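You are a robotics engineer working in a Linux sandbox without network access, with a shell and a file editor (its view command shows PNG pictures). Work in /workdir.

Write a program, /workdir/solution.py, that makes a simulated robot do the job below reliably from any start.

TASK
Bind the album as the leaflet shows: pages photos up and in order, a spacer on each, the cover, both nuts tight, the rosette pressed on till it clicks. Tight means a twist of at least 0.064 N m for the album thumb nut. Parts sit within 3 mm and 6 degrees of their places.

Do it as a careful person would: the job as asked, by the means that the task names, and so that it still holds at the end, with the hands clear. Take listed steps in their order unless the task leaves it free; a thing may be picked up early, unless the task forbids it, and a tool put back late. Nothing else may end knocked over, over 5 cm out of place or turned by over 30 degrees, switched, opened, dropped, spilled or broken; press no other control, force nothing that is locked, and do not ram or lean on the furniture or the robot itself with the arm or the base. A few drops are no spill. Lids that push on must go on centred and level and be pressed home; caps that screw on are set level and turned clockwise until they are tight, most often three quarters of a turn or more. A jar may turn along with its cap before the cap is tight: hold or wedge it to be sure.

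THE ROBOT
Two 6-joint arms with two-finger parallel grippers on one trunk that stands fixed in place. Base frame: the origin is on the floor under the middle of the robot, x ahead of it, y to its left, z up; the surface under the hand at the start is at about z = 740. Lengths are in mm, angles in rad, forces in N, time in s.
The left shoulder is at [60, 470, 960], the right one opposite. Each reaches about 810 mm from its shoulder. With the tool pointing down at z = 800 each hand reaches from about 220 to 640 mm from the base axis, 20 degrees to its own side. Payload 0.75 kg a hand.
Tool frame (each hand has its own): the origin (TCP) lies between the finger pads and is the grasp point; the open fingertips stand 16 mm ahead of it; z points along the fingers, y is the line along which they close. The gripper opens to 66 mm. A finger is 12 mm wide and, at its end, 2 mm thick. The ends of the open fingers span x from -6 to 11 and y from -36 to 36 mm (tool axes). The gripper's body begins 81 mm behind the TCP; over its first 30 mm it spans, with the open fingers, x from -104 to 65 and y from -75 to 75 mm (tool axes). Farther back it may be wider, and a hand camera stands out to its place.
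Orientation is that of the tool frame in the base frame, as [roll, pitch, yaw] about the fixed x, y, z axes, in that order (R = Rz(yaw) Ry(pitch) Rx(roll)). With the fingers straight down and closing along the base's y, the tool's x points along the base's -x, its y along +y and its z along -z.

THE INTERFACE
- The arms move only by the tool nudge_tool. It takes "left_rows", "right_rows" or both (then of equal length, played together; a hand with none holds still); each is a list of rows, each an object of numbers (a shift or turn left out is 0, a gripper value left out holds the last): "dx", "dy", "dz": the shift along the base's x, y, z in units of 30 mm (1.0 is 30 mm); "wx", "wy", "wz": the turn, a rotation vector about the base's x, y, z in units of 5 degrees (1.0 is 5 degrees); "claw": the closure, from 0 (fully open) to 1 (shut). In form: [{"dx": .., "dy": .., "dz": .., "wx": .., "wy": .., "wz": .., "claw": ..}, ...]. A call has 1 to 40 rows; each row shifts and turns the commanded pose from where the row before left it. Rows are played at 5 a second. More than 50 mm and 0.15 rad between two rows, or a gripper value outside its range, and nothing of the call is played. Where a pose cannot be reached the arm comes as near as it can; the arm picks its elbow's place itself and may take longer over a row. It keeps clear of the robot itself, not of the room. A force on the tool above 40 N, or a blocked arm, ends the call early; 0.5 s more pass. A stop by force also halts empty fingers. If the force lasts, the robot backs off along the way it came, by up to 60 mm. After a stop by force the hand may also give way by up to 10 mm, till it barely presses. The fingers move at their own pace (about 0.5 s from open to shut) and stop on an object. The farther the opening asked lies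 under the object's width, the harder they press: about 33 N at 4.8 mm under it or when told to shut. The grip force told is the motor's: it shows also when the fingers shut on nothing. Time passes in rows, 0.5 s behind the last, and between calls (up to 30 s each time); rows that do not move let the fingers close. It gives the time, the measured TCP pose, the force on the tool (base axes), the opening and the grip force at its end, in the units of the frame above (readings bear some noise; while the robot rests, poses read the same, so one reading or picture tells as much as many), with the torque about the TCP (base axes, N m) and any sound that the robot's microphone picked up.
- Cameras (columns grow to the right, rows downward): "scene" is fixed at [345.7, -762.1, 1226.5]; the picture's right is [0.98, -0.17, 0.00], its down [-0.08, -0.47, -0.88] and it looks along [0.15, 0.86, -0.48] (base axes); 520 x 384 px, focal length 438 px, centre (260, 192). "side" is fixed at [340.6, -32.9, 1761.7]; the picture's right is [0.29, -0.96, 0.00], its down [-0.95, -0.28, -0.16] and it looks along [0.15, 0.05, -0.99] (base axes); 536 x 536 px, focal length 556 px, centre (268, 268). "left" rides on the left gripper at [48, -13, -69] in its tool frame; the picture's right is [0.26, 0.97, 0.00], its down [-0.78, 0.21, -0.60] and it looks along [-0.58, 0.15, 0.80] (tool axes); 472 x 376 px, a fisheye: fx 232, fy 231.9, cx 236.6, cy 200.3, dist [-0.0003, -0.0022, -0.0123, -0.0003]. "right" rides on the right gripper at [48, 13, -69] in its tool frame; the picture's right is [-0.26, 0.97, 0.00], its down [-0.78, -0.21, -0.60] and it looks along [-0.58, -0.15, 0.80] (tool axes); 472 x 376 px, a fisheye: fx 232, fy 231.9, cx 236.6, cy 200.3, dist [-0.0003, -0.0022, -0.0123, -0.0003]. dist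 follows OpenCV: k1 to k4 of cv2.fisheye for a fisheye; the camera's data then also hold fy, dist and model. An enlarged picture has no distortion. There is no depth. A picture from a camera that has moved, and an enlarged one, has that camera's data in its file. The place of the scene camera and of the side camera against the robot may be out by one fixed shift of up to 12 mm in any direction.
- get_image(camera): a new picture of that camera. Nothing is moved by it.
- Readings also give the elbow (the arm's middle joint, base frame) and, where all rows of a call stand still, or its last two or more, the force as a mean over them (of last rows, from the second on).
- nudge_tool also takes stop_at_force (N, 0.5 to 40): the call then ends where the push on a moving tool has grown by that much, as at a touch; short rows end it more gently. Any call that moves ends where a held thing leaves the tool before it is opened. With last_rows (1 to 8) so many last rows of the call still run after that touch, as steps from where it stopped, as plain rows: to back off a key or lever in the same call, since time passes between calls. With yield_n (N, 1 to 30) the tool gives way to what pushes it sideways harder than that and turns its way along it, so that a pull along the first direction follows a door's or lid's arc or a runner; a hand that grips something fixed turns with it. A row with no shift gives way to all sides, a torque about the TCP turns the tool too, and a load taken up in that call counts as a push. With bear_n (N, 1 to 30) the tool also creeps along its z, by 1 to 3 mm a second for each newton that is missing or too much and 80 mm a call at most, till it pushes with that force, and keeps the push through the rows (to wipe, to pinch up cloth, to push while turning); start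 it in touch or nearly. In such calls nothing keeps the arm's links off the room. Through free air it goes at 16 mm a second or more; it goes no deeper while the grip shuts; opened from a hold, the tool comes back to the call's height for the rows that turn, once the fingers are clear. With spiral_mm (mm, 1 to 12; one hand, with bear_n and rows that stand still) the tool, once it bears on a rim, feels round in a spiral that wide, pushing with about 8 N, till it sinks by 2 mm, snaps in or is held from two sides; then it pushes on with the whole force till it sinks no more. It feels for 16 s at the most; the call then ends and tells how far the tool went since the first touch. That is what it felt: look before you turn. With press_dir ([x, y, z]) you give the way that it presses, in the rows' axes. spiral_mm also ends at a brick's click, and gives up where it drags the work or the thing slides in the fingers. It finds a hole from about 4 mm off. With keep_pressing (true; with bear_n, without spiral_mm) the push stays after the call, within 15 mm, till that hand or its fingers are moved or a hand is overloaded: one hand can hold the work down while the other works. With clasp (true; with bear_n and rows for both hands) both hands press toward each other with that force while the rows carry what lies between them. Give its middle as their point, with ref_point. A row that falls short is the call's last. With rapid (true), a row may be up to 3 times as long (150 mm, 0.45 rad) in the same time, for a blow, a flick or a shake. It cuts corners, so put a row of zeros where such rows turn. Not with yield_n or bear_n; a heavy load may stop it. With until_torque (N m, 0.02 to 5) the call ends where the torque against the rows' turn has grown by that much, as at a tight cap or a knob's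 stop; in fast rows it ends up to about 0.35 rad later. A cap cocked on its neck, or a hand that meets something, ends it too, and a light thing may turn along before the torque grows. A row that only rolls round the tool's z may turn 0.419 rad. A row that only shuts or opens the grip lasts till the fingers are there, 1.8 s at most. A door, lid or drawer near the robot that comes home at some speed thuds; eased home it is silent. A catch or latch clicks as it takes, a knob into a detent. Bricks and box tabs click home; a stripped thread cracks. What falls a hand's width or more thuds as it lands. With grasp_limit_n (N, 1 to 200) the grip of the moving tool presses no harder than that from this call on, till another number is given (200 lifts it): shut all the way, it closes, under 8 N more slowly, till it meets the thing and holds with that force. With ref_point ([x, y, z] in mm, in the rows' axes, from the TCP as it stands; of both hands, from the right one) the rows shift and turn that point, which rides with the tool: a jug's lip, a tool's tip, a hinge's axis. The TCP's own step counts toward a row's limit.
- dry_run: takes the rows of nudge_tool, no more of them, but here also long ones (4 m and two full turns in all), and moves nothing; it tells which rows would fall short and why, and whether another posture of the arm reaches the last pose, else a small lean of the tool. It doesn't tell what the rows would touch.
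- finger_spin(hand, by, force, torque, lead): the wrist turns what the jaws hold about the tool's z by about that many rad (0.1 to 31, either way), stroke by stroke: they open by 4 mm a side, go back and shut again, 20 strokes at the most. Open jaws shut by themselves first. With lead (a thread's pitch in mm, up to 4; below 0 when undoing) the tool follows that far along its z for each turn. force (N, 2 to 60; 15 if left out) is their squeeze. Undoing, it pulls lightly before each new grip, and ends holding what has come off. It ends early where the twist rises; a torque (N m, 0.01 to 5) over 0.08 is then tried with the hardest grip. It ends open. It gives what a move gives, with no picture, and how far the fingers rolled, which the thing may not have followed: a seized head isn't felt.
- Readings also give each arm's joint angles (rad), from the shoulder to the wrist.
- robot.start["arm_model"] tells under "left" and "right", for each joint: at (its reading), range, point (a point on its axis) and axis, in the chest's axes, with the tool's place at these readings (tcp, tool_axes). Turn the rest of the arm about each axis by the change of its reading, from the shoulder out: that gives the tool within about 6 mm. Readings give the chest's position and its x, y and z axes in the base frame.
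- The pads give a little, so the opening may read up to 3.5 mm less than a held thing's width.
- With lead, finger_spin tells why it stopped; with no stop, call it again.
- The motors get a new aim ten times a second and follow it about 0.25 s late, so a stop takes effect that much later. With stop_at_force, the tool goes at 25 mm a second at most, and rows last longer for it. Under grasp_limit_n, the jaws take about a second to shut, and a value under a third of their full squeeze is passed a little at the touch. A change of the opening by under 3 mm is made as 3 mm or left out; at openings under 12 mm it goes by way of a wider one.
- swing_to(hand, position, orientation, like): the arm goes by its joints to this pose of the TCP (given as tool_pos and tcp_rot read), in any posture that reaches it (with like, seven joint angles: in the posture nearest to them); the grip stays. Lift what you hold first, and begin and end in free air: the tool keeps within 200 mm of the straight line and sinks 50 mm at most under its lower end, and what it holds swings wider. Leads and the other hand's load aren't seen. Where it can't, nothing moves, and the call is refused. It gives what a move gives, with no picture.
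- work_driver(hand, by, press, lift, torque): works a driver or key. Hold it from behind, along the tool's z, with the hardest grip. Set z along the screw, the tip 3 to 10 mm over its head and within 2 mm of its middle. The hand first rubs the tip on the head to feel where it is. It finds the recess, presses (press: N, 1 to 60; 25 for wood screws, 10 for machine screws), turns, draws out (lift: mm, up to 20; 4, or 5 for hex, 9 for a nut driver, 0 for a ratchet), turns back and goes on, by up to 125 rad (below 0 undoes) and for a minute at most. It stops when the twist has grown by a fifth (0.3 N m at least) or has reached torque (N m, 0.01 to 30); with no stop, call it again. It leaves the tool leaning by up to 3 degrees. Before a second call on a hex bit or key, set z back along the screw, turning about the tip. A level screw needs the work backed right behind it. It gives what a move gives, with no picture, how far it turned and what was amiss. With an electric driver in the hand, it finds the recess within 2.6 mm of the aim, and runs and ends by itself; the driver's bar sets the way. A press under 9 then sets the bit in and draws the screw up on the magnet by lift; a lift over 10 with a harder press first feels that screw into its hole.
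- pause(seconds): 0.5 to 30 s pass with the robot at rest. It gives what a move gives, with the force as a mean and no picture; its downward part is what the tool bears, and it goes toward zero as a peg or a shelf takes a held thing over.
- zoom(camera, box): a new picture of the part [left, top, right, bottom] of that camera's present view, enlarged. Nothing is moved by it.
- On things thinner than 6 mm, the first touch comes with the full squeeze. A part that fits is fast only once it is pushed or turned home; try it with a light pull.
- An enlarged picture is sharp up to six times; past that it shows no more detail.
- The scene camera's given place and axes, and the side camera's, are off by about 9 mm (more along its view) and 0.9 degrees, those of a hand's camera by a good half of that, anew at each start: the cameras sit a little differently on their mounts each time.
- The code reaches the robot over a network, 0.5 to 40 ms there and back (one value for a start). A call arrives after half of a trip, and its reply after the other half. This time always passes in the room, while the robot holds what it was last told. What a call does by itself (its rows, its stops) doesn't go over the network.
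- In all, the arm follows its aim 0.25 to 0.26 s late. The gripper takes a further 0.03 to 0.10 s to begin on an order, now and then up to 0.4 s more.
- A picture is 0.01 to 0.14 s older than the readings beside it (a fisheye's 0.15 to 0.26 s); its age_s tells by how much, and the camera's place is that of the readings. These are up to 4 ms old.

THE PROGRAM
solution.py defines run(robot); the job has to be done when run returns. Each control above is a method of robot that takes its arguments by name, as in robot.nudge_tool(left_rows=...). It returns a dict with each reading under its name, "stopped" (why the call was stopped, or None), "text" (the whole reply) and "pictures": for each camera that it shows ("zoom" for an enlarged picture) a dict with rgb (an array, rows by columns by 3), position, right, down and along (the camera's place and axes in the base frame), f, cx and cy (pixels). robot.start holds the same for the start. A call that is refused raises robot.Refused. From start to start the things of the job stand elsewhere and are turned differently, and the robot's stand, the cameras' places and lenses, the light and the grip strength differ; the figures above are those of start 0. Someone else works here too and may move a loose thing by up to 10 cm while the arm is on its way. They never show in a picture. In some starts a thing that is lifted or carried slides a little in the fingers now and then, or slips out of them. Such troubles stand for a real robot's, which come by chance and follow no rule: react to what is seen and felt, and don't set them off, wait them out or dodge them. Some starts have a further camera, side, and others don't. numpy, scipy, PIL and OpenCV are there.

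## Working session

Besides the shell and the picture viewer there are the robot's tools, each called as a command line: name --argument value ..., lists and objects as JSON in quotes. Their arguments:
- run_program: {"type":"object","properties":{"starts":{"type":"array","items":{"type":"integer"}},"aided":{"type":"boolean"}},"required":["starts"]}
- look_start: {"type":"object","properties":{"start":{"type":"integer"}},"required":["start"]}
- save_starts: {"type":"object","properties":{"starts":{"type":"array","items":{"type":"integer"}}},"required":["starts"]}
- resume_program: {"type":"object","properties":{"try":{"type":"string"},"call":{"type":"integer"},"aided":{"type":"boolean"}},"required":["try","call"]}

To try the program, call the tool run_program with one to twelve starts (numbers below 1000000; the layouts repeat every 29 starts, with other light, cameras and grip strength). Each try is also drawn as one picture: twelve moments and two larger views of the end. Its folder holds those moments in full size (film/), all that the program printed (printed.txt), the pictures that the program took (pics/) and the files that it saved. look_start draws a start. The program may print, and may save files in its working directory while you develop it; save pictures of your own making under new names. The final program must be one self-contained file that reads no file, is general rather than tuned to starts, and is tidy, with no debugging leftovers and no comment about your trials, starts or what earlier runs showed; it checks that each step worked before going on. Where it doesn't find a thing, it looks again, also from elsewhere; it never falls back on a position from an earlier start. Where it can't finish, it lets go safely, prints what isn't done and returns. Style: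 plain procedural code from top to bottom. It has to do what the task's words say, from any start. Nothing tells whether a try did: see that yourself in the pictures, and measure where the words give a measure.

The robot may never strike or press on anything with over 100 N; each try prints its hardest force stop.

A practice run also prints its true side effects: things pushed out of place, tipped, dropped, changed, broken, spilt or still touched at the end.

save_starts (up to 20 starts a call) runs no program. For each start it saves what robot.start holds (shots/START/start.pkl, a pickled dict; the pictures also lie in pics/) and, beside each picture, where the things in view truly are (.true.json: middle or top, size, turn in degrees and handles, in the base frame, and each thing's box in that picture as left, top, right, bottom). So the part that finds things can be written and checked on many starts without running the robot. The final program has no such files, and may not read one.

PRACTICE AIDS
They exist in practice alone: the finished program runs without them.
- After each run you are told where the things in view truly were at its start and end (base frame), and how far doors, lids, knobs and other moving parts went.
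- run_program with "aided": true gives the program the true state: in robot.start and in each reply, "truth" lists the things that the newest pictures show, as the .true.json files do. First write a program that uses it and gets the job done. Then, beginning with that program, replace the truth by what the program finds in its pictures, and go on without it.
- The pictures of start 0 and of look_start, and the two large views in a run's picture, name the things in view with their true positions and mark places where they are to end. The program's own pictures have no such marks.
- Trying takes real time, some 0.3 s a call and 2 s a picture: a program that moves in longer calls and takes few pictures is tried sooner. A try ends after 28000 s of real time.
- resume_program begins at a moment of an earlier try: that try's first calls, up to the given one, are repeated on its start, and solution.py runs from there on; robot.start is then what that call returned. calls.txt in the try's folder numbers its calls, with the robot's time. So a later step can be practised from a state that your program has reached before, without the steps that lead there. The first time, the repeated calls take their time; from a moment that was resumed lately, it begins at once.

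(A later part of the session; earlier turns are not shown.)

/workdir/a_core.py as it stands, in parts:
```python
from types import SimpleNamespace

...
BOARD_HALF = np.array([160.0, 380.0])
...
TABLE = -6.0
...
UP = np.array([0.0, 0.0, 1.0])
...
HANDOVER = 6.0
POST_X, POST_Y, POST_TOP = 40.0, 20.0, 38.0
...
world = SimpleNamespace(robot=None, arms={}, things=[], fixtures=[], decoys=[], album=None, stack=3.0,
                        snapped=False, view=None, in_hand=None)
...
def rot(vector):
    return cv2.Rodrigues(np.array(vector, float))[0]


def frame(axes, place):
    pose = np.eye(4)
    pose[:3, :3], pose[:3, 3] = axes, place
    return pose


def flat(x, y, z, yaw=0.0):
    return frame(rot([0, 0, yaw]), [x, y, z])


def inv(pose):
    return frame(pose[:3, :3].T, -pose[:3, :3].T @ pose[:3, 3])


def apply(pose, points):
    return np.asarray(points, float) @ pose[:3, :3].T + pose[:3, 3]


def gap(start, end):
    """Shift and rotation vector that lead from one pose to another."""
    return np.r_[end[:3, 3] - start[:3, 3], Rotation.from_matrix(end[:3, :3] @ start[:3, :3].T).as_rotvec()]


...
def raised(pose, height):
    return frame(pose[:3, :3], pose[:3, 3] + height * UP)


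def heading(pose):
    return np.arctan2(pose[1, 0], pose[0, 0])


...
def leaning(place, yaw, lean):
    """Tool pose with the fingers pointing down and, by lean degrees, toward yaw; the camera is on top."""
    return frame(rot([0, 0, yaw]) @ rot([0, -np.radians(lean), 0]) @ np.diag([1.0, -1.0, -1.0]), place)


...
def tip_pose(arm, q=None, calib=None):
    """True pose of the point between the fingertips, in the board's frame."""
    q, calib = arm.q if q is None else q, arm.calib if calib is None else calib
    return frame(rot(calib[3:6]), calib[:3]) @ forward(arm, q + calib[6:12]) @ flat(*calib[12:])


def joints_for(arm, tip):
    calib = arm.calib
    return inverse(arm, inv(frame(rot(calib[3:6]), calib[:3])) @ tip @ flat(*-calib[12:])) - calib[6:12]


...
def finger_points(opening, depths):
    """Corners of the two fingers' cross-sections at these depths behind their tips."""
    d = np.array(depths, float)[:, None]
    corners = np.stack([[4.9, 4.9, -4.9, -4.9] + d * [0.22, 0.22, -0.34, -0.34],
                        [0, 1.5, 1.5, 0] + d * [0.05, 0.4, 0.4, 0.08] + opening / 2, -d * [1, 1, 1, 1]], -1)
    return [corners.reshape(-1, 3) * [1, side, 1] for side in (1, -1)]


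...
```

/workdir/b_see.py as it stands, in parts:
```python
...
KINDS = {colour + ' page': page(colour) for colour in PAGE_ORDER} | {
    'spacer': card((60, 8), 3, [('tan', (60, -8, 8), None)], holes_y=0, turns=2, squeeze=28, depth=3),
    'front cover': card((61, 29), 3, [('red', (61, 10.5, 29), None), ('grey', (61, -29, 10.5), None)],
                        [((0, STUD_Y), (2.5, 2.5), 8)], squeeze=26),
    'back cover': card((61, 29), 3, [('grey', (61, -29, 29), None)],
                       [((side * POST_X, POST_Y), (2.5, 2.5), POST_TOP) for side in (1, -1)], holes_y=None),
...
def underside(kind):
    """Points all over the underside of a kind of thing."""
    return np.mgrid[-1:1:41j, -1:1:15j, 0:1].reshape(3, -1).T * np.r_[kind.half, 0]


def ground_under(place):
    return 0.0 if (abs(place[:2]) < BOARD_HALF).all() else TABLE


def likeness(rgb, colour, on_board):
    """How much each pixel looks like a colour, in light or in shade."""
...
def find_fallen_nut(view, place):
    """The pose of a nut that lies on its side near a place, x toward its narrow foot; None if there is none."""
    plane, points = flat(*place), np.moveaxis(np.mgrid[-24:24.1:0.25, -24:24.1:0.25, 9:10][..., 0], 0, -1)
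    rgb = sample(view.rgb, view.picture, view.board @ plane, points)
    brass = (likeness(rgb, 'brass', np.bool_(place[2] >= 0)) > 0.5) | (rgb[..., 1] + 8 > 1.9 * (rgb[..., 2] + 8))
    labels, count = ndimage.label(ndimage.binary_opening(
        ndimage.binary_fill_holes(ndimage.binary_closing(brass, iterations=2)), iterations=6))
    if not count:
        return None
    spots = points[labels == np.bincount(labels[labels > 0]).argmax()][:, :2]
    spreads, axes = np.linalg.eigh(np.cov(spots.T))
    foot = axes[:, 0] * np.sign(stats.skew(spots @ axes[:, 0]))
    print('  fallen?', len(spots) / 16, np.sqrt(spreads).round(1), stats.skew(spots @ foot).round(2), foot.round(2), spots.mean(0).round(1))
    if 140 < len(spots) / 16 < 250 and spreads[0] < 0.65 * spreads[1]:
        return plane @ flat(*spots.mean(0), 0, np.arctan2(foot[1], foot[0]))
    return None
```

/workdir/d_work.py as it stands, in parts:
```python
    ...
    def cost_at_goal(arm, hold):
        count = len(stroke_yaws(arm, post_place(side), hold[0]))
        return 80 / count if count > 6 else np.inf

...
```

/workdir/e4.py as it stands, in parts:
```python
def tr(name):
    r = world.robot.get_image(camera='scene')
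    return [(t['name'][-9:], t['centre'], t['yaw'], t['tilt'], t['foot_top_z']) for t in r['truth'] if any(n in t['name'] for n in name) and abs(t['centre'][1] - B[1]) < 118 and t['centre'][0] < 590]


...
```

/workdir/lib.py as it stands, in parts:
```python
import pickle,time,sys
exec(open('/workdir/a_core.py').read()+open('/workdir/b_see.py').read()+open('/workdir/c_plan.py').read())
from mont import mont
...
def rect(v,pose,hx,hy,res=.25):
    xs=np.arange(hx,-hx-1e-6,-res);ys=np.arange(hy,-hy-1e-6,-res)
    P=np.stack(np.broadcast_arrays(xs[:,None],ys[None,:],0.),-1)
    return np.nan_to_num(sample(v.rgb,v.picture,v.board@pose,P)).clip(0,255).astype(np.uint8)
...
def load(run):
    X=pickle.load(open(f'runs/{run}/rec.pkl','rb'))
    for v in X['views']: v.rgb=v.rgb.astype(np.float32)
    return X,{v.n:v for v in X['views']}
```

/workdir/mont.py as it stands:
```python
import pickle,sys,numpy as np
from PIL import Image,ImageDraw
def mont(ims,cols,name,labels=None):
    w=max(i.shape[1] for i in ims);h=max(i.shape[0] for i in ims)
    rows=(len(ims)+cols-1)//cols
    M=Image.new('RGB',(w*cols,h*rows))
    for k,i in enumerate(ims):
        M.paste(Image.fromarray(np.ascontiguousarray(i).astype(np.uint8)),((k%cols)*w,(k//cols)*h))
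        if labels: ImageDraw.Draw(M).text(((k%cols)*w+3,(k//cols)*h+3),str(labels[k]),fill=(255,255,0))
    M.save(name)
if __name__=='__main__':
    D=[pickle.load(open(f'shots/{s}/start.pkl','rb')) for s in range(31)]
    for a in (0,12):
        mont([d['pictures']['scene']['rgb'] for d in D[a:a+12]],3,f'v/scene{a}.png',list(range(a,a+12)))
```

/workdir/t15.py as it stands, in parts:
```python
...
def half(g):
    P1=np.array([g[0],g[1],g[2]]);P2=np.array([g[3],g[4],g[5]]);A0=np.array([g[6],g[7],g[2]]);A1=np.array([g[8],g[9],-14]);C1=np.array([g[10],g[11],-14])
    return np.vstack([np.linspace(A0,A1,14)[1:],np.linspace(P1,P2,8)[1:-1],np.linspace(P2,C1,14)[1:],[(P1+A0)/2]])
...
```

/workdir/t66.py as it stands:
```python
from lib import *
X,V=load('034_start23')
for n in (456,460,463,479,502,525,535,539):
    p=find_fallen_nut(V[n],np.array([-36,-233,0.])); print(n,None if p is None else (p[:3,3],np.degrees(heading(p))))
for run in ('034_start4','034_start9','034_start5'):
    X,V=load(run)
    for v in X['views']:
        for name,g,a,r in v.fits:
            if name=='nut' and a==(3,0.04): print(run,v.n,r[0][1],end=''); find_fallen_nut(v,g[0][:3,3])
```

View /workdir/v/b.png

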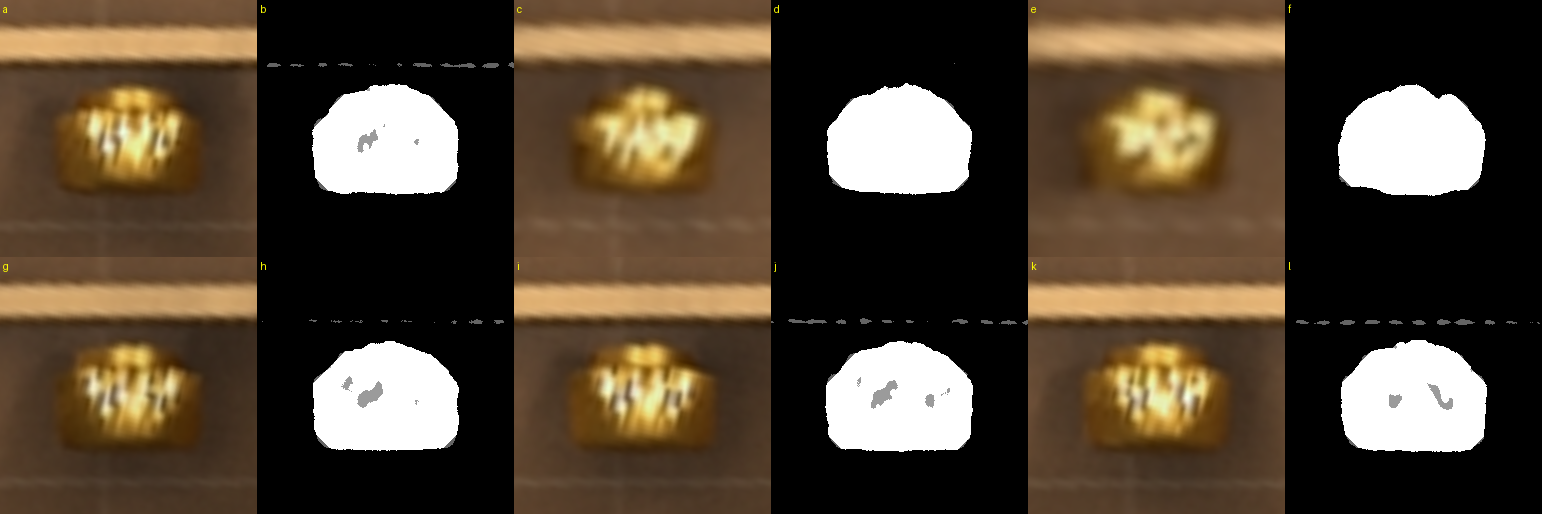

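```bash
cd /workdir && cat > t67.py <<'E'
from lib import *
X,V=load('034_start9')
ims=[]
for v in X['views']:
  for name,g,a,r in v.fits:
    if name=='nut' and a==(3,0.04) and v.n>640:
        p=g[0][:3,3]
        I=rect(v,flat(*p[:2],p[2]+9),20,20,.16).astype(np.float32)
        rgb=I
        brass = (likeness(rgb, 'brass', np.True_) > 0.5) | (rgb[..., 1] + 8 > 1.9 * (rgb[..., 2] + 8))
        m=ndimage.binary_opening(ndimage.binary_fill_holes(ndimage.binary_closing(brass, iterations=3)), iterations=9)
        ims+= [I.astype(np.uint8), np.repeat((m*155+brass*100).astype(np.uint8)[...,None],3,2)]
        T=[t for t in X['rec'][v.n-1][2]['truth'] if 'nut' in t['name']]
        print(v.n,p,inv(v.board)[:3,3]-p,[(t['centre'],t['tilt'],t['yaw'],t['foot_top_z']) for t in T])
mont(ims,6,'v/b.png',[str(i//2) for i in range(len(ims))])
E
python3 t67.py; awk '/call 604/{f=1} f' runs/034_start9/printed.txt | cut -c1-200 | head -90
```

```text
644 [-101.72   34.5     0.  ] [ 13.86   1.69 124.35] [([465.0, 59.0, 789.0], 49, -26.0, [776.0, 801.0]), ([545.0, 67.0, 790.0], 6, -103.0, [783.0, 796.0])]
655 [-94.02   9.08  31.  ] [ -0.54  13.36 122.15] [([465.0, 59.0, 789.0], 50, -26.0, [776.0, 802.0]), ([545.0, 67.0, 790.0], 6, -103.0, [783.0, 796.0])]
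662 [-93.97   8.65  31.  ] [ -2.57  14.27 120.11] [([465.0, 59.0, 789.0], 50, -26.0, [776.0, 802.0]), ([545.0, 67.0, 790.0], 6, -103.0, [783.0, 796.0])]
671 [-94.21   8.6   31.  ] [ -3.04  14.68 119.43] [([453.0, 64.0, 785.0], 90, 27.0, [773.0, 798.0]), ([544.0, 69.0, 783.0], 0, -101.0, [778.0, 789.0])]
678 [-108.47   13.88   31.  ] [ 10.04  11.17 119.08] [([453.0, 64.0, 785.0], 90, 27.0, [773.0, 798.0]), ([544.0, 69.0, 783.0], 0, -101.0, [778.0, 789.0])]
685 [-108.29   13.98   31.  ] [ 10.48  11.31 119.24] [([453.0, 64.0, 785.0], 90, 27.0, [773.0, 798.0]), ([544.0, 69.0, 783.0], 0, -101.0, [778.0, 789.0])]
695 [-104.89   15.35   31.  ] [ 31.9    0.71 112.96] [([453.0, 64.0, 785.0], 90, 27.0, [773.0, 798.0]), ([544.0, 69.0, 783.0], 0, -101.0, [778.0, 789.0])]
702 [-104.89   15.59   31.  ] [ 32.34   0.72 114.32] [([453.0, 64.0, 785.0], 90, 27.0, [773.0, 798.0]), ([544.0, 69.0, 783.0], 0, -101.0, [778.0, 789.0])]
713 [-104.     15.43   31.  ] [ 14.35   3.57 118.71] [([453.0, 64.0, 785.0], 90, 27.0, [773.0, 798.0]), ([544.0, 69.0, 783.0], 0, -101.0, [778.0, 789.0])]
721 [-104.96   15.21   31.  ] [ 31.28   1.69 115.73] [([453.0, 64.0, 785.0], 90, 27.0, [773.0, 798.0]), ([544.0, 69.0, 783.0], 0, -101.0, [778.0, 789.0])]
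   [call 604 nudge_tool] stopped in row 17 (right hand): the held thing left the tool; the commanded pose is now the measured one
  LOOK FOR nut [-94.  22.  53.]
  found nut True 1.0 [-97.1  34.5  32.4] [0. 3.]
  plan nut 4.9 left (39, np.float64(0.0), 0) -90.0 None
  sight nut 0.48 [-0.1  1.7  0.6 -1.3  0.6  0. ]
  sight nut 0.25 [  1.8 -20.2   0.7   1.    7.5   0. ]
  LOOK FOR nut [-104.   39.   33.]
  found nut True 1.0 [-95.7  29.7  33.9] [-0.  3.]
  plan nut 4.8 left (25, np.float64(0.0), 0) -90.0 None
  sight nut 1.0 [-0.4  1.9  7.8 -0.9 18.   0. ]
  pick nut [-12.   14.3 -33.3  54.9  42.3 -24.4] [ -8.9  15.2 -33.1  52.   45.    0.1] 17.1
  locate left 362 0.89 0.14 [ 2.3  2.9  1.6 11.7 -8.   2.6]
  hold 0.33 [-4.   1.3  0.  -0.4 -0.6  0. ] 16.8
  release [ 1.9  1.9  0.7  5.5 -4.2 -5.4]
  plan nut 15.1 left (31, np.float64(0.0), 0) -90.0 None
  sight nut 0.45 [-2.6  0.6  1.1 -0.2  1.1  0. ]
  LOOK FOR nut [-101.   31.   34.]
  found nut True 1.0 [-93.7  10.1  38.1] [-0.  1.]
  plan nut 39.3 left (31, np.float64(0.0), 0) -0.0 None
  sight nut 0.78 [-0.3  0.4  8.6  4.5  1.1  0. ]
  sight nut 0.78 [-0.2  0.1  5.4 -1.7 -2.8  0. ]
  sight nut 0.75 [-0.2  0.2  5.5  2.8 -1.   0. ]
  sight nut 0.78 [-0.1 -0.   2.8  1.4 -2.1  0. ]
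  LOOK FOR nut [-89.   8.  63.]
  found nut True 0.98 [-94.    9.4  38.5] [0. 0.]
  plan nut 39.3 left (31, np.float64(0.0), 0) 0.0 None
  sight nut 0.82 [-0.4  0.8  6.3  4.8 -2.9  0. ]
  pick nut [-1.   0.5 -2.6 -4.5  0.1  1.1] [ -5.8  -6.8  -1.7  -7.5  -2.5 -22.4] 3.5
  plan nut 39.3 left (31, np.float64(0.0), 0) -0.0 None
  sight nut 0.6 [-10.2   8.7   1.5  -3.7   3.5   0. ]
  sight nut 0.42 [-10.3   4.3   6.7   0.8   6.7   0. ]
  sight nut 0.4 [-13.5   4.3  -6.9   4.7   1.3  -0. ]
  sight nut 0.45 [-2.2  1.1 -2.   1.2 -2.6 -0. ]
  LOOK FOR nut [-93.  10.  60.]
  found nut True 1.0 [-111.3   11.7   -2.9] [-0.  2.]
  plan nut 15.2 left (25, np.float64(0.0), 0) -15.0 None
  sight nut 0.7 [  4.4   0.3 -10.1   6.3   1.7  -0. ]
  sight nut 0.55 [ 4.2 -0.5 -0.6 -3.7  4.5 -0. ]
  sight nut 0.55 [-2.6  0.3 -2.3  4.9 -7.7 -0. ]
  sight nut 0.35 [ 4.1 -0.5  5.  -0.8  4.8  0. ]
  LOOK FOR nut [-107.   13.   60.]
  found nut True 0.98 [-110.6   11.5   -1.8] [-0.  2.]
  plan nut 14.8 left (25, np.float64(0.0), 0) -15.0 None
  sight nut 0.7 [  4.2   0.1 -10.3   7.5   0.2  -0. ]
  sight nut 0.62 [-3.   0.  -1.2  1.9  0.7 -0. ]
  sight nut 0.52 [ 4.4 -0.1 -3.8  4.3 -0.3 -0. ]
  sight nut 0.4 [ 3.9 -0.9  6.  -0.6  5.1  0. ]
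  LOOK FOR nut [-106.   13.   60.]
  found nut True 1.0 [-106.1   13.7    0. ] [0. 1.]
  plan nut 18.9 left (10, np.float64(0.0), 0) -22.0 None
  sight nut 0.6 [-1.8  0.7 -6.8 -8.5  5.4  0. ]
  sight nut 0.55 [ 0.2 -0.1 -4.8  5.6 -5.9 -0. ]
  sight nut 0.52 [ 1.2 -1.4  5.9 -8.  10.   0. ]
  sight nut 0.52 [-2.3 -1.4 -2.1 -9.3 -2.6 -0. ]
  LOOK FOR nut [-104.   14.   58.]
  found nut True 0.98 [-111.3   15.4    4.2] [-0.  2.]
  plan nut 18.9 left (10, np.float64(0.0), 0) -23.0 None
  sight nut 0.65 [-1.3  0.3 -6.7 -8.   9.6 -0. ]
  sight nut 0.57 [-0.   2.  -0.5  0.9 -4.  -0. ]
  sight nut 0.52 [-1.4 -0.8 -2.2 -9.7  2.4 -0. ]
  sight nut 0.5 [  0.6  -1.6   4.2 -16.1   3.7  -0. ]
  LOOK FOR nut [-104.   15.   59.]
  found nut True 0.98 [-107.    15.4   13.6] [-0.  1.]
  plan nut 19.9 left (25, np.float64(0.0), 0) -53.0 None
  sight nut 0.62 [ 0.1  2.7  0.9 -1.1 -4.4  0. ]
  sight nut 0.6 [-1.1 -0.5 -8.8  1.9  2.5 -0. ]
  sight nut 0.57 [ 0.3  3.   1.8 -1.2 -3.7  0. ]
  sight nut 0.52 [ 0.3  2.   3.3 -3.2 -1.2 -0. ]
  LOOK FOR nut [-104.   14.   59.]
  found nut True 0.98 [-108.2   14.4    2.3] [-0.  1.]
  plan nut 18.6 left (10, np.float64(0.0), 0) -23.0 None
  sight nut 0.62 [  1.   -1.3   0.5 -18.9   5.5  -0. ]
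  sight nut 0.6 [-0.1  0.8 -3.6  0.6 -1.  -0. ]
  sight nut 0.55 [-1.1  0.5 -7.2 -8.1  7.  -0. ]
  sight nut 0.55 [  2.3  -1.6   5.4 -10.   -2.4   0. ]
  LOOK FOR nut [-104.   15.   61.]
  found nut True 0.98 [-111.1   15.2    4.7] [-0.  2.]
Stopped: the nut could not be picked up
Not done: nut, rosette
calls 729 real 4591 08:24 09:40 
........................................................................................................................................................................................................
```

View /workdir/v/b.png

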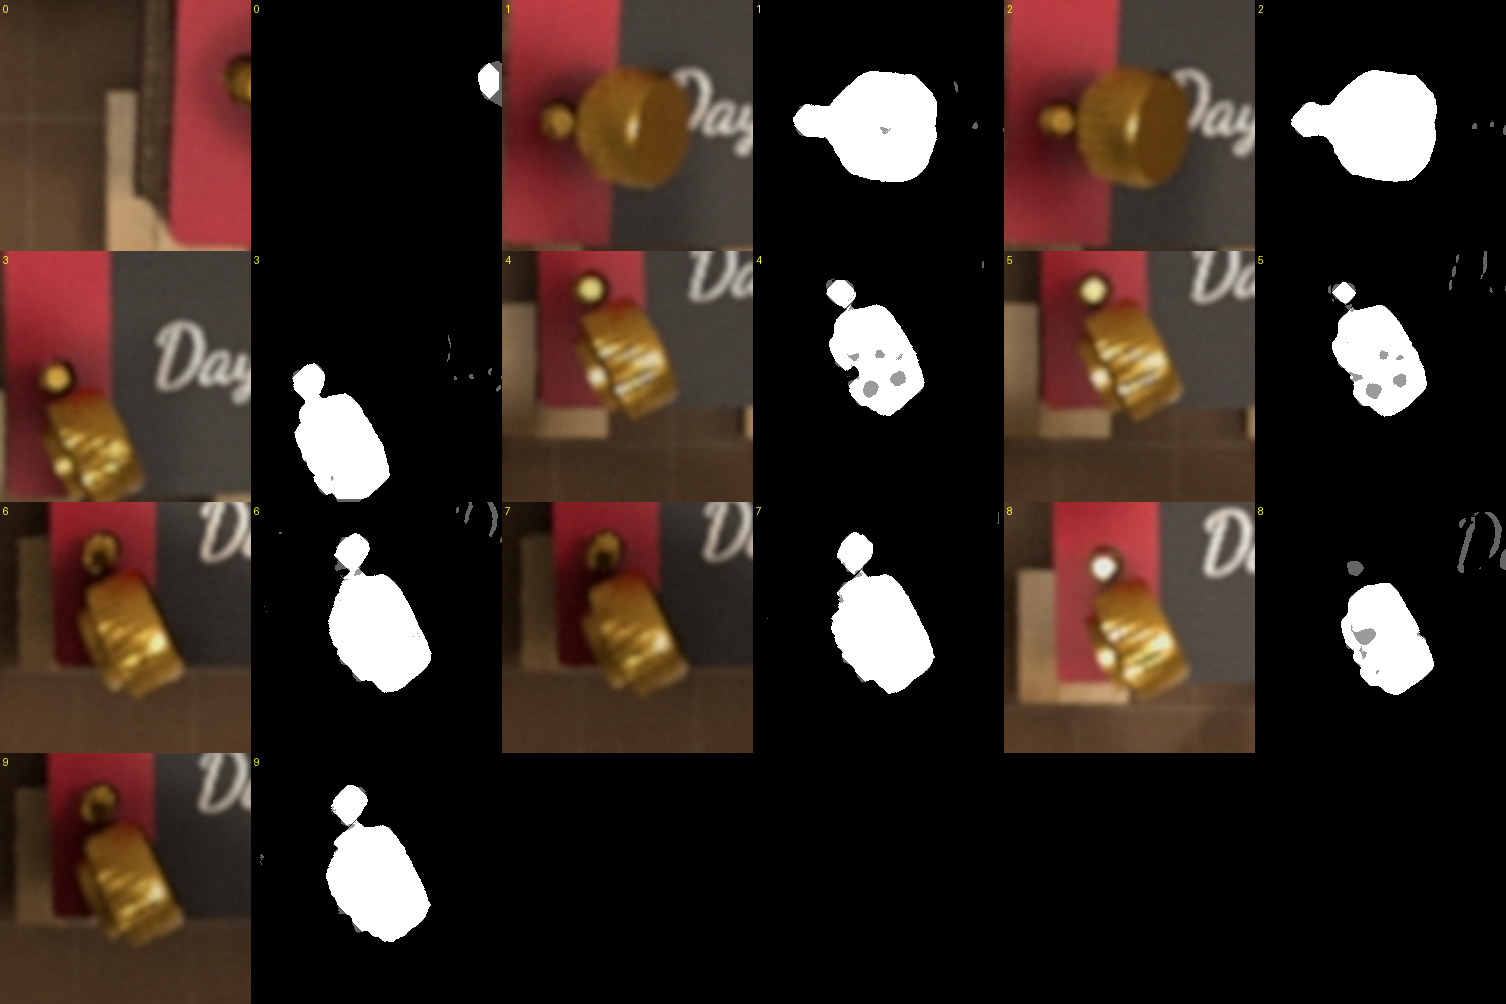

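```bash
cd /workdir && python3 - <<'E'
s=open('b_see.py').read()
old=s[s.index("    labels, count = ndimage.label(ndimage.binary_opening(\n        ndimage.binary_fill_holes(ndimage.binary_closing(brass"):s.index("    if not count:\n        return None\n    spots")]
new='''    solid = ndimage.binary_fill_holes(ndimage.binary_closing(brass, iterations=3)).astype(np.uint8)
    labels, count = ndimage.label(cv2.morphologyEx(solid, cv2.MORPH_OPEN, cv2.getStructuringElement(2, (25, 25))))
'''
s=s.replace(old,new)
open('b_see.py','w').write(s)
E
python3 t66.py 2>&1 | grep -v "^[0-9]* (array"
```

```text
  fallen? 209.125 [3.5 4.8] 0.1 [1.   0.02] [-4.9 -0.1]
  fallen? 200.75 [3.5 4.7] 0.09 [ 1.   -0.01] [-4.9  0. ]
  fallen? 201.125 [3.4 4.7] 0.09 [ 1.   -0.02] [-5.   0.2]
  fallen? 206.8125 [3.5 4.8] 0.11 [1.   0.01] [-4.9 -0. ]
  fallen? 209.0 [3.5 4.8] 0.09 [1. 0.] [-4.9 -0. ]
  fallen? 207.8125 [3.5 4.8] 0.09 [ 1.   -0.02] [-4.9  0. ]
  fallen? 208.0625 [3.5 4.7] 0.09 [ 1.   -0.01] [-4.9 -0.1]
  fallen? 201.4375 [3.5 4.7] 0.1 [1.   0.04] [-5.  -0.1]
034_start4 376 0.975  fallen? 236.75 [4.3 4.4] 0.01 [-0.99 -0.16] [ 1.  -0.8]
034_start4 388 0.95  fallen? 267.0 [4.5 4.7] 0.0 [ 0.83 -0.55] [0.3 1.7]
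034_start4 530 0.9  fallen? 252.5625 [4.4 4.5] 0.01 [ 0.55 -0.83] [-0.1  0.3]
034_start9 415 1.0  fallen? 270.6875 [4.6 4.7] 0.0 [0.77 0.64] [-0.3  0.6]
034_start9 431 1.0  fallen? 236.9375 [4.1 4.6] 0.05 [0.99 0.1 ] [-0.  -0.1]
034_start9 447 1.0  fallen? 237.6875 [4.2 4.6] 0.07 [1.   0.02] [ 0.1 -0.2]
034_start9 593 1.0  fallen? 269.8125 [4.6 4.7] 0.0 [ 0.7  -0.71] [ 0.4 -0.1]
034_start9 617 0.475  fallen? 259.0 [4.  5.6] 0.3 [-0.11  0.99] [  5. -17.]
034_start9 627 1.0  fallen? 297.0625 [4.8 5. ] 0.02 [0.49 0.87] [-1.2  3.2]
034_start9 644 0.45  fallen? 34.125 [1.6 1.7] 0.0 [-0.99  0.15] [  6.7 -20. ]
034_start9 655 0.775  fallen? 258.25 [4.5 4.7] 0.01 [-1.    0.07] [-0.2 -0.6]
034_start9 662 0.825  fallen? 257.625 [4.5 4.6] 0.0 [-1.    0.06] [-0.1 -0.3]
034_start9 671 0.6  fallen? 182.9375 [3.2 4.6] 0.0 [-0.47  0.88] [-11.5   5.6]
034_start9 678 0.7  fallen? 173.0625 [3.  4.7] 0.0 [-0.48  0.88] [3.  0.2]
034_start9 685 0.7  fallen? 176.1875 [3.1 4.6] 0.01 [ 0.46 -0.89] [2.7 0.2]
034_start9 695 0.6  fallen? 215.25 [3.5 4.9] 0.07 [-0.48  0.88] [-0.8 -0.2]
034_start9 702 0.65  fallen? 211.4375 [3.5 4.9] 0.06 [-0.46  0.89] [-0.8 -0.5]
034_start9 713 0.625  fallen? 173.6875 [3.  4.6] 0.06 [-0.41  0.91] [-1.9 -0.8]
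034_start9 721 0.625  fallen? 212.25 [3.5 4.8] 0.07 [-0.49  0.87] [-0.7 -0.1]
034_start5 301 1.0  fallen? 270.3125 [4.5 4.8] 0.0 [0.9  0.44] [ 0.3 -0.1]
034_start5 537 1.0034_start5 590 0.4034_start5 600 0.625  fallen? 349.8125 [4.8 5.9] 0.09 [-1.   -0.06] [ 14.9 -12.5]
034_start5 609 1.0  fallen? 215.75 [4.1 4.2] 0.05 [0.7  0.71] [-0.6  0.5]
```

```bash
cd /workdir && sed -i 's/ndimage.binary_closing(brass, iterations=3)).astype/ndimage.binary_closing(brass, iterations=6)).astype/' b_see.py && python3 t66.py 2>&1 | grep -v "^[0-9]* (array" | sed -n '1,3p;20,27p'; python3 - <<'E'
import os; os.chdir('/workdir')
from lib import *
X,V=load('034_start9')
v=V[678]
I=rect(v,flat(-108.47,13.88,40),20,20,.16)
print(I[128:142:2,88:104:2].reshape(-1,3).tolist())
E
```

```text
  fallen? 209.875 [3.5 4.8] 0.09 [1.   0.02] [-4.9 -0.1]
  fallen? 200.75 [3.5 4.7] 0.09 [ 1.   -0.01] [-4.9  0. ]
  fallen? 201.125 [3.4 4.7] 0.09 [ 1.   -0.02] [-5.   0.2]
034_start9 671 0.6  fallen? 185.3125 [3.2 4.7] 0.0 [-0.46  0.89] [-11.4   5.6]
034_start9 678 0.7  fallen? 177.5625 [3.1 4.6] 0.01 [ 0.47 -0.88] [2.9 0.3]
034_start9 685 0.7  fallen? 177.375 [3.1 4.6] 0.0 [ 0.46 -0.89] [2.7 0.2]
034_start9 695 0.6  fallen? 218.8125 [3.5 5. ] 0.07 [-0.46  0.89] [-0.8 -0.2]
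034_start9 702 0.65  fallen? 215.3125 [3.5 4.9] 0.07 [-0.46  0.89] [-0.7 -0.4]
034_start9 713 0.625  fallen? 174.0 [3.  4.6] 0.05 [-0.41  0.91] [-1.9 -0.8]
034_start9 721 0.625  fallen? 213.5 [3.5 4.8] 0.08 [-0.49  0.87] [-0.7 -0. ]
034_start5 301 1.0  fallen? 270.3125 [4.5 4.8] 0.0 [0.9  0.44] [ 0.3 -0.1]
[[177, 149, 124], [199, 178, 148], [211, 193, 159], [218, 203, 165], [217, 201, 160], [212, 195, 152], [197, 178, 132], [174, 151, 103], [162, 130, 104], [186, 160, 128], [200, 178, 140], [209, 189, 145], [207, 187, 138], [203, 182, 131], [190, 167, 114], [171, 145, 91], [146, 110, 84], [170, 140, 105], [188, 160, 118], [197, 171, 121], [195, 170, 114], [189, 163, 105], [178, 151, 91], [160, 131, 72], [129, 85, 61], [150, 112, 77], [167, 132, 88], [177, 144, 91], [175, 143, 84], [168, 137, 76], [158, 126, 64], [145, 113, 52], [117, 67, 47], [133, 88, 58], [148, 106, 66], [156, 118, 68], [155, 119, 62], [150, 115, 55], [142, 108, 47], [131, 98, 39], [111, 57, 41], [122, 71, 47], [133, 86, 52], [138, 95, 51], [137, 97, 46], [134, 96, 41], [128, 91, 35], [120, 84, 29], [108, 50, 40], [113, 58, 41], [119, 66, 42], [122, 74, 40], [122, 78, 36], [120, 79, 33], [117, 77, 28], [112, 75, 25]]
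```

```bash
cd /workdir && sed -i 's/ndimage.binary_closing(brass, iterations=6)).astype/ndimage.binary_closing(brass, iterations=3)).astype/; s/if 140 < len(spots) \/ 16 < 250 and spreads\[0\] < 0.65 \* spreads\[1\]:/if 150 < len(spots) \/ 16 < 245 and spreads[0] < 0.66 * spreads[1] and stats.skew(spots @ foot) > 0.035:/' b_see.py && cat > c_plan.py <<'E'


# ---------------------------------------------------------------- planning

def base_pose(arm):
    """Pose of the robot's base in the board's frame."""
    return frame(rot(arm.calib[3:6]), arm.calib[:3])


def floor_under(place, margin=-1):
    """Height of the album, widened by a margin, the board or the table, whichever lies under a place."""
    if world.album is not None and (abs(apply(inv(world.album), place)[:2]) < KINDS['back cover'].half + margin).all():
        return world.stack
    return ground_under(place)


def obstacles(but):
    """Boxes (poses, half sizes, tops) round all that is known to be there, but for one thing."""
    boxes = world.fixtures + [(np.eye(4), BOARD_HALF, 0), (np.eye(4), 9 * BOARD_HALF, TABLE)]
    boxes += [(thing.pose @ flat(*middle, 0), half, thing.pose[2, 3] + top) for thing in world.things
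              if thing is not but and thing.pose is not None for middle, half, top in thing.kind.blocks]
    poses, halves, tops = zip(*boxes)
    return np.array([inv(pose) for pose in poses]), np.array(halves), np.array(tops)


def depths_in(points, boxes):
    """For each box and point: how far the point is inside the box's sides, and how far under its top."""
    poses, halves, tops = boxes
    local = points @ poses[:, :2, :3].transpose(0, 2, 1) + poses[:, None, :2, 3]
    inside = halves[:, None] - abs(local)
    return np.minimum(inside[..., 0], inside[..., 1]), tops[:, None] - points[:, 2]


def intrusion(points, boxes, margin):
    """How deep points reach into the boxes, widened by a margin."""
    inside, under = depths_in(points, boxes)
    return max(np.minimum(inside + margin, 3 * under).max(), 0)


def shortfall(points, boxes, margin):
    """How far points have to rise to be above the boxes, widened by a margin."""
    inside, under = depths_in(points, boxes)
    return under[inside > -margin].max()


@functools.cache
def hand_points(opening):
    """Points all over the fingers and the gripper's body."""
    corners = np.reshape(finger_points(opening, [0, 4, 8, 13, 19, 26, 34, 43, 53, 65, 80]), (-1, 4, 3))
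    body = [[x, y, -95] for x in range(-104, 66, 13) for y in (-22, -11, 0, 11, 22)] + [[-20, 75, -95], [-20, -75, -95]]
    return np.concatenate([np.linspace(corners[:, :2], corners[:, :1:-1], 5).reshape(-1, 3), body])


def crowding(arm, tip, opening, boxes):
    """What speaks against a pose for how deep the hand would reach into things. Off the board's sides is a wall."""
    points = apply(tip, hand_points(opening))
    free = np.maximum(BOARD_HALF + (10, 60), abs(tip[:2, 3]) + 26)
    beyond = np.max([points[:, 0] - free[0], abs(points[:, 1]) - free[1], base_pose(arm)[0, 3] + 200 - points[:, 0]], 0)
    return max(intrusion(points, boxes, 4), np.minimum(beyond, 92 - points[:, 2]).max()) ** 2 / 2


def strain(arm, tip):
    """How awkward a pose is for an arm; infinite where the arm cannot take it."""
    q = joints_for(arm, tip)
    room = np.minimum(q - arm.limits[:, 0], arm.limits[:, 1] - q)
    if room[1] < 0.025 or room[2] < 0.2 or room[[3, 5]].min() < 0.1 or q[4] < 0.1:
        return np.inf
    return (max(0.2 - room[1], 0) / 0.08) ** 2 + (max(0.35 - q[4], 0) / 0.12) ** 2 + (q[5] > 0)


def effort(arm, tip, opening, boxes):
    cost = strain(arm, tip)
    return cost if cost == np.inf else cost + crowding(arm, tip, opening, boxes)


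def cheapest(options):
    """Of some tuples, the one that begins with the least cost."""
    return min(options, key=lambda option: option[0])


def carrying_heights(arm, path):
    """Heights of the fingertips along a path of postures at which hand and load pass over everything."""
    load = apply(arm.held, underside(world.in_hand.kind))
    points, boxes = np.concatenate([hand_points(round(arm.opening)), load]), obstacles(world.in_hand)
    heights = [tip[2, 3] + shortfall(apply(tip, points), boxes, 22) + 12 for tip in (tip_pose(arm, q) for q in path)]
    return np.maximum(ndimage.maximum_filter1d(heights, 3), 18)


def round_grasp(post, yaw, lean):
    """Where the fingertips go to turn a nut on a post."""
    dip = 4.9 * np.sin(np.radians(lean))
    return flat(*post[:2], POST_TOP - 2.5, yaw) @ leaning([1.2 * dip, 0, dip], 0, lean)


def stroke_yaws(arm, post, lean):
    """The longest clockwise run of yaws, up to a quarter turn, through which a hand can go round a post."""
    best, run = [], []
    for yaw in np.radians(np.arange(141, -142, -3)):
        run = run + [yaw] if strain(arm, round_grasp(post, yaw, lean)) < 4.6 else []
        best = max(best, run, key=len)
    return best[max(len(best) - 31, 0) // 2:][:31]


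def opening_for(kind):
    return min(2 * kind.half[1] + (14 if kind.round else 10), 66)


def grasp_level(kind, pose, hold):
    """How far above a thing's underside the fingertips end: as deep as the hold asks and the floor allows."""
    if kind.round:
        return -hold.depth
    fingers = apply(pose, [[hold.offset, side * (kind.half[1] + out), 0] for side in (1, -1) for out in (1, 6)])
    return max(-hold.depth, *((floor_under(place) + 0.3 - place[2]) / pose[2, 2] for place in fingers))


def grasp_pose(kind, pose, hold, short=0):
    """Where the fingertips take a thing that lies at a pose, or so many mm short of that."""
    dip = 4.9 * np.sin(np.radians(hold.lean))
    return pose @ leaning([hold.offset + 0.6 * dip * kind.round, 0, grasp_level(kind, pose, hold) + dip + short],
                          hold.turn, hold.lean)


def holds(kind):
    """The ways to hold a kind of thing, each with what speaks against it."""
    fair = kind.half[0] / 7 if kind.round else 22
    return [SimpleNamespace(lean=lean, offset=offset, turn=turn, depth=depth,
                            cost=((lean - 31) / 14) ** 2 + (max(lean - 37, 0) / 4) ** 2 + (offset / fair) ** 2
                            + 1.5 * (depth != kind.depths[0]))
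            for lean in LEANS for offset in kind.offsets for depth in kind.depths
            for turn in ((0, np.pi) if kind.turns == 1 else (0,))]


def hindrance(arm, kind, pose, hold, boxes):
    """What stands in the fingers' way, and how little of a thing's edge they would get."""
    bite = kind.thick - grasp_level(kind, pose, hold)
    return crowding(arm, grasp_pose(kind, pose, hold), opening_for(kind), boxes) + (max(1.5 - bite, 0) / 0.4) ** 2


def best_turn(arm, kind, pose, hold, boxes=None):
    """Of the poses in which a thing looks the same, the easiest for a hold: (cost, pose)."""
    options = []
    for yaw in np.arange(kind.turns) * 2 * np.pi / kind.turns:
        turned = pose @ flat(0, 0, 0, yaw)
        tip = grasp_pose(kind, turned, hold)
        cost = strain(arm, tip) + 0.2 * abs(heading(tip))
        options.append((cost + hindrance(arm, kind, turned, hold, boxes) if boxes and cost < np.inf else cost, turned))
    return cheapest(options)


def ways_to_take(kind, pose, boxes):
    """All ways to take a thing that lies at a pose: (cost, arm, hold, its pose for that hold)."""
    return [(hold.cost + cost, arm, hold, turned) for arm in world.arms.values() for hold in holds(kind)
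            for cost, turned in [best_turn(arm, kind, pose, hold, boxes)]]


def free_spots(kind, boxes):
    """Bare places between the arms where a thing can be put down flat."""
    base, edge, spots = base_pose(world.arms['left']), -BOARD_HALF[0], []
    for yaw in (0,) if kind.round else (0, -0.45, 0.45, -0.9, 0.9):
        length = abs(apply(flat(0, 0, 0, yaw), underside(kind))[:, 0]).max()
        for x in edge + np.array([35, 65, 95, 130, -length - 12, -length - 40]):
            for y in base[1, 3] + np.arange(-120, 121, 12 if yaw == 0 and not kind.round else 24):
                spot = flat(x, y, 0 if x > edge else TABLE, yaw)
                if intrusion(apply(spot, underside(kind)), boxes, 9) < 0.1:
                    spots.append(spot)
    return spots


def plan(thing, cost_at_goal, set_down):
    """Chooses the arm and the hold for a thing, and a spot to leave it at where one arm cannot do all.

    cost_at_goal(arm, hold) tells how awkward the work with it would be. Returns (cost, arm, hold, pose, spot)."""
    kind, boxes = thing.kind, obstacles(thing)
    takes = ways_to_take(kind, thing.pose, boxes)
    gives = [np.inf if kind.round and hold.offset else cost_at_goal(arm, hold) for _, arm, hold, _ in takes]
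    best = cheapest((take[0] + give + 100 * set_down, *take[1:], None) for take, give in zip(takes, gives))
    if best[0] > HANDOVER:
        firsts = sorted(takes, key=lambda take: take[0])[:4]
        seconds = sorted(((give + take[2].cost, *take[1:3]) for take, give in zip(takes, gives)),
                         key=lambda second: second[0])[:4]
        for spot in free_spots(kind, boxes):
            later = HANDOVER + (spot[2, 3] < 0) + min(cost + best_turn(arm, kind, spot, hold, boxes)[0]
                                                      for cost, arm, hold in seconds)
            for cost, arm, hold, pose in firsts:
                if cost + later < best[0]:
                    put, turned = best_turn(arm, kind, spot, hold, boxes)
                    best = cheapest([best, (cost + later + put, arm, hold, pose, turned)])
    print('  plan', thing.name, round(best[0], 1), best[1].name, list(vars(best[2]).values())[:4], np.degrees(heading(best[3])).round(), None if best[4] is None else (best[4][:3, 3].round(), np.degrees(heading(best[4])).round()), 'hind', round(hindrance(best[1], kind, best[3], best[2], boxes), 1))
    return best


def easiest_spot(arm, thing, hold, tilts):
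    """Of the free spots and some ways to leave a thing over them, the easiest for an arm: (cost, pose)."""
    boxes = obstacles(thing)
    poses = [spot @ tilt for spot in free_spots(KINDS[thing.name], boxes) for tilt in tilts]
    tips = [grasp_pose(thing.kind, pose, hold) for pose in poses]
    return cheapest((effort(arm, tip, opening_for(thing.kind), boxes), pose) for tip, pose in zip(tips, poses))


def plan_pinch(thing):
    """Chooses how to take a steeply leaning part by its faces, and where to leave it: (cost, arm, grasp, spot).

    The grasp is the tool's pose in the part's frame. The part still leans at the spot, and keels over there."""
    kind, boxes, up, steep = thing.kind, obstacles(thing), np.sign(thing.pose[2, 1]), np.radians(52)
    rim = frame(rot([-up * np.pi / 2, 0, 0]), [0, up * (kind.half[1] - 12), kind.thick / 2])
    grasps = [rim @ leaning([x, 0, 0], turn, lean) for x in (0, -18, 18) for turn in (0, np.pi) for lean in LEANS]
    takes = sorted(((effort(arm, thing.pose @ grasp, 24, boxes) + abs(grasp[0, 3]) / 18, arm, grasp)
                    for arm in world.arms.values() for grasp in grasps), key=lambda take: take[0])[:4]
    tilt = frame(rot([up * steep, 0, 0]), kind.half[1] * np.array([0, up * (np.cos(steep) - 1), np.sin(steep)]) + 3 * UP)
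    spots = [spot @ flat(0, 0, 0, yaw) @ tilt for spot in free_spots(kind, boxes) for yaw in (0, np.pi)]
    return cheapest((cost + effort(arm, spot @ grasp, 30, boxes) + np.linalg.norm(gap(thing.pose, spot)[:3]) / 100,
                     arm, grasp, spot) for cost, arm, grasp in takes for spot in spots)


def plan_stroke(thing, edge, way, length, boxes):
    """The easiest level stroke of the fingertips that shoves the middle of an edge along a way.

    Two tips side by side steer better than shut ones. Returns (cost, arm, opening, start, end)."""
    top, options = apply(thing.pose, underside(thing.kind))[:, 2].max() + thing.kind.thick, [(np.inf,)]
    hands = [(np.arctan2(way[1], way[0]) + turn, thing.kind.half[1], 0) for turn in (0, np.pi)]
    hands += [(yaw, 0, length / 30) for yaw in np.radians(np.arange(-135, 136, 15))]
    for arm, lean, (yaw, opening, cost) in itertools.product(world.arms.values(), (10, 25, 36, 42), hands):
        tip = leaning(np.r_[edge[:2], floor_under(edge) + 2], yaw, lean)
        points = apply(tip, hand_points(opening))
        start = flat(*-way * (((points[points[:, 2] < top + 6] - edge) @ way).max(initial=0) + 5)) @ tip
        run = np.linspace(0, length + 5, length // 8 + 2)[:, None] * way
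        cost += max(strain(arm, flat(*step) @ start) for step in run[[0, len(run) // 2, -1]])
        if cost < min(option[0] for option in options):
            swept = (apply(start, hand_points(opening)) + run[:, None]).reshape(-1, 3)
            start = raised(start, shortfall(swept, boxes, 3) + 0.3)
            above = apply(start, hand_points(opening))[:, 2].min() - edge[2] - thing.kind.thick
            cost += (max(above + 1.4, 0) / 0.4) ** 2 + crowding(arm, flat(*run[-1]) @ start, opening, boxes)
            options.append((cost, arm, opening, start, flat(*run[-1]) @ start))
    return cheapest(options)


def plan_shove(thing):
    """Chooses a stroke that shoves a thing to where it is easier to take: (cost, arm, opening, start, end)."""
    kind, boxes, best = thing.kind, obstacles(thing), (np.inf,)
    body = apply(thing.pose, underside(kind)) + 4 * UP
    for out in np.array([[1, 0, 0], [-1, 0, 0], [0, 1, 0], [0, -1, 0]]):
        way, size = thing.pose[:3, :3] @ out * [1, 1, 0], kind.half @ abs(out[:2])
        way, edge = way / np.linalg.norm(way), apply(thing.pose, -size * out)
        for length in (12, 24, 40, 60, 85, 110, 135):
            blocked = intrusion(body + way * length, boxes, 0) > intrusion(body, boxes, 0) + 1.5
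            if blocked or length / 25 > best[0]:
                break
            level = flat(*(edge + way * (size + length))[:2], 0, heading(thing.pose))
            height = shortfall(apply(level, underside(kind)), boxes, 1)
            cost = length / 25 + min(height - shortfall(level[None, :3, 3], boxes, -3), 12) / 1.5
            stroke = plan_stroke(thing, edge, way, length, boxes) if cost < best[0] else (np.inf,)
            if cost + stroke[0] < best[0]:
                cost += stroke[0] + min(cheapest(ways_to_take(kind, raised(level, height), boxes))[0], 25)
                best = cheapest([best, (cost, *stroke[1:])])
    return best
E
sed -i 's/^from types import SimpleNamespace/import functools\nimport itertools\nfrom types import SimpleNamespace/' a_core.py; python3 --version; head -8 a_core.py
```

```text
Python 3.13.15
import functools
import itertools
from types import SimpleNamespace

import cv2
import numpy as np
from scipy import ndimage, optimize, stats
from scipy.spatial.transform import Rotation
```

```bash
cd /workdir && grep -B14 "call 604" runs/034_start9/printed.txt | cut -c1-200; echo; grep -h -A1 -E "^  in " runs/034_start*/printed.txt | grep -B1 -E "started" | cut -c1-150; echo; for r in 034_start4 034_start5 034_start45 034_start12 034_start32 034_start23; do echo $r; grep -E "^  (post |above|in |started|stud)" runs/$r/printed.txt | awk '/post |stud/{f=1} f' | cut -c1-100; done
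```

```text
  tight? 6.83 0.49 31.4 0.154
   shut [ 0.  1. -1.] 17.1  turn 62.0 0.07 1539.1 [543  71 783] -101 0 | [503  51 765] -90 0 |
   shut [-0.  1. -1.] 17.1  turn 62.0 0.07 1547.8 [544  71 783] -101 0 | [503  51 765] -90 0 |
   shut [ 0.  0. -1.] 17.1  turn 62.0 0.05 1556.4 [543  71 783] -101 0 | [503  51 765] -90 0 |
  nut 1.0 [0. 0.] 31.5 [-544.7  -49.2] [543  71 783] -101 0 | [503  51 765] -90 0 |
  tight? 7.35 0.1 31.5 0.147
CHECKPOINT screw_on nut call 588 real 3781
  plan nut 5.9 right (39, np.float64(0.0), 0) -7.0 None
  sight nut 1.0 [ 0.3 -0.1 -0.9  5.   8.5 -0. ]
  pick nut [ 0.2 -1.   0.  -2.9  4.4 -3.4] [ 0.1 -1.  -0.1 -3.   4.6 -3.4] 17.4
  hold 1.0 [-0.1  0.1 -0.   1.   0.2 -0. ] 17.4
  post 0.93 [0.4 0.4 0. ] 15
  above [-0.8 -2.2  0.  -8.1  9.2 -2.9]
  hold 1.0 [ 1.4 -0.1 -0.   0.9  1.3 -0. ] 17.4
   [call 604 nudge_tool] stopped in row 17 (right hand): the held thing left the tool; the commanded pose is now the measured one

  in [ 0.6  0.5 -1.7  7.2 -3.7 -5.1]
  started [-0.12  1.77 -2.7 ] [545  22 788] -141 2 | [505   1 766] -90 2 |
--
  in [-0.3  1.  -0.1  6.8 -1.6  8.1]
  started [ 0.55  0.26 -5.1 ] [545  20 788] -170 0 | [505   0 765] -90 0 |
--
  in [ 0.2 -0.  -1.6 -1.1  0.1 -6.7]
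  started [ 3.71  1.92 -2.92] [545  69 788] -93 0 | [505  50 765] -90 0 |
--
  in [-0.1 -0.6 -1.4  0.6  1.9 -0.2]
  started [-1.27  1.44 -3.33] [467  72 788] -62 0 | [547  71 783] -31 0 | [507  51 765] -90 0 |
--
  in [-0.1  0.4 -1.6 -1.8  3.6 -1.2]
  started [ 1.37  0.67 -1.84] [595  20 788] -15 0 | [555   0 765] -90 0 |
--
  in [ 1.2 -0.5 -1.7 -1.5  1.7  1. ]
  started [ 1.89 -0.02 -3.1 ] [596  19 788] -124 0 | [555  -1 765] -90 0 |
--
  in [ 0.1  0.6 -1.1  1.2 -1.2  1.7]
  started [-0.15  1.47 -1.92] [596  20 783] -94 0 | [516  21 788] -13 0 | [556   0 765] -90 0 |
--
  in [ 0.2 -0.1 -1.1  4.4 -2.8 -0.6]
  started [ 1.53  1.15 -1.99] [546  69 788] -168 0 | [506  50 765] -90 0 |

034_start4
  post 0.95 [0.2 0.2 0. ] 22
  above [ 0.6  0.7  6.4  0.  -2.2  2.9]
  in [ 0.2 -0.  -1.6 -1.1  0.1 -6.7]
  started [ 3.71  1.92 -2.92] [545  69 788] -93 0 | [505  50 765] -90 0 |
  post 0.93 [0.4 0.  0. ] 13
  above [-2.  -0.3  2.8 -4.3  4.5  1.7]
  in [-0.1 -0.6 -1.4  0.6  1.9 -0.2]
  started [-1.27  1.44 -3.33] [467  72 788] -62 0 | [547  71 783] -31 0 | [507  51 765] -90 0 |
  stud 0.89 [0.6 0.6 5. ]
  above [-1.2 -0.8  3.9 -6.4  1.   3.8]
  in [ 1.  -0.  -3.5 -3.5  9.5 -7.9]
034_start5
  post 0.93 [0.  0.2 0. ] 12
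  above [-0.3  1.   5.6  1.2  2.5  0.1]
  in [ 1.2 -0.5 -1.7 -1.5  1.7  1. ]
  started [ 1.89 -0.02 -3.1 ] [596  19 788] -124 0 | [555  -1 765] -90 0 |
  post 0.9 [0.4 0.8 0. ] 15
  above [ 0.9 -1.9  5.2 -1.6  1.  -2.8]
  in [ 0.1  0.6 -1.1  1.2 -1.2  1.7]
  started [-0.15  1.47 -1.92] [596  20 783] -94 0 | [516  21 788] -13 0 | [556   0 765] -90 0 |
  stud 0.86 [ 1.2 -0.6  5. ]
  above [-0.6 -1.3  4.1 -2.5  4.3 -0.3]
  in [ 0.2  0.7 -4.  -6.9  1.1  1.8]
034_start45
  post 0.93 [0.2 0.  0. ] 8
  above [ 0.6  0.5  6.  -1.3 -2.6  2.3]
  in [-0.1  0.4 -1.6 -1.8  3.6 -1.2]
  started [ 1.37  0.67 -1.84] [595  20 788] -15 0 | [555   0 765] -90 0 |
034_start12
034_start32
  post 0.93 [0.2 0.2 0. ] 12
  above [-0.5 -2.   4.  -8.6  2.1  0.3]
  in [-0.3  1.  -0.1  6.8 -1.6  8.1]
  started [ 0.55  0.26 -5.1 ] [545  20 788] -170 0 | [505   0 765] -90 0 |
034_start23
```

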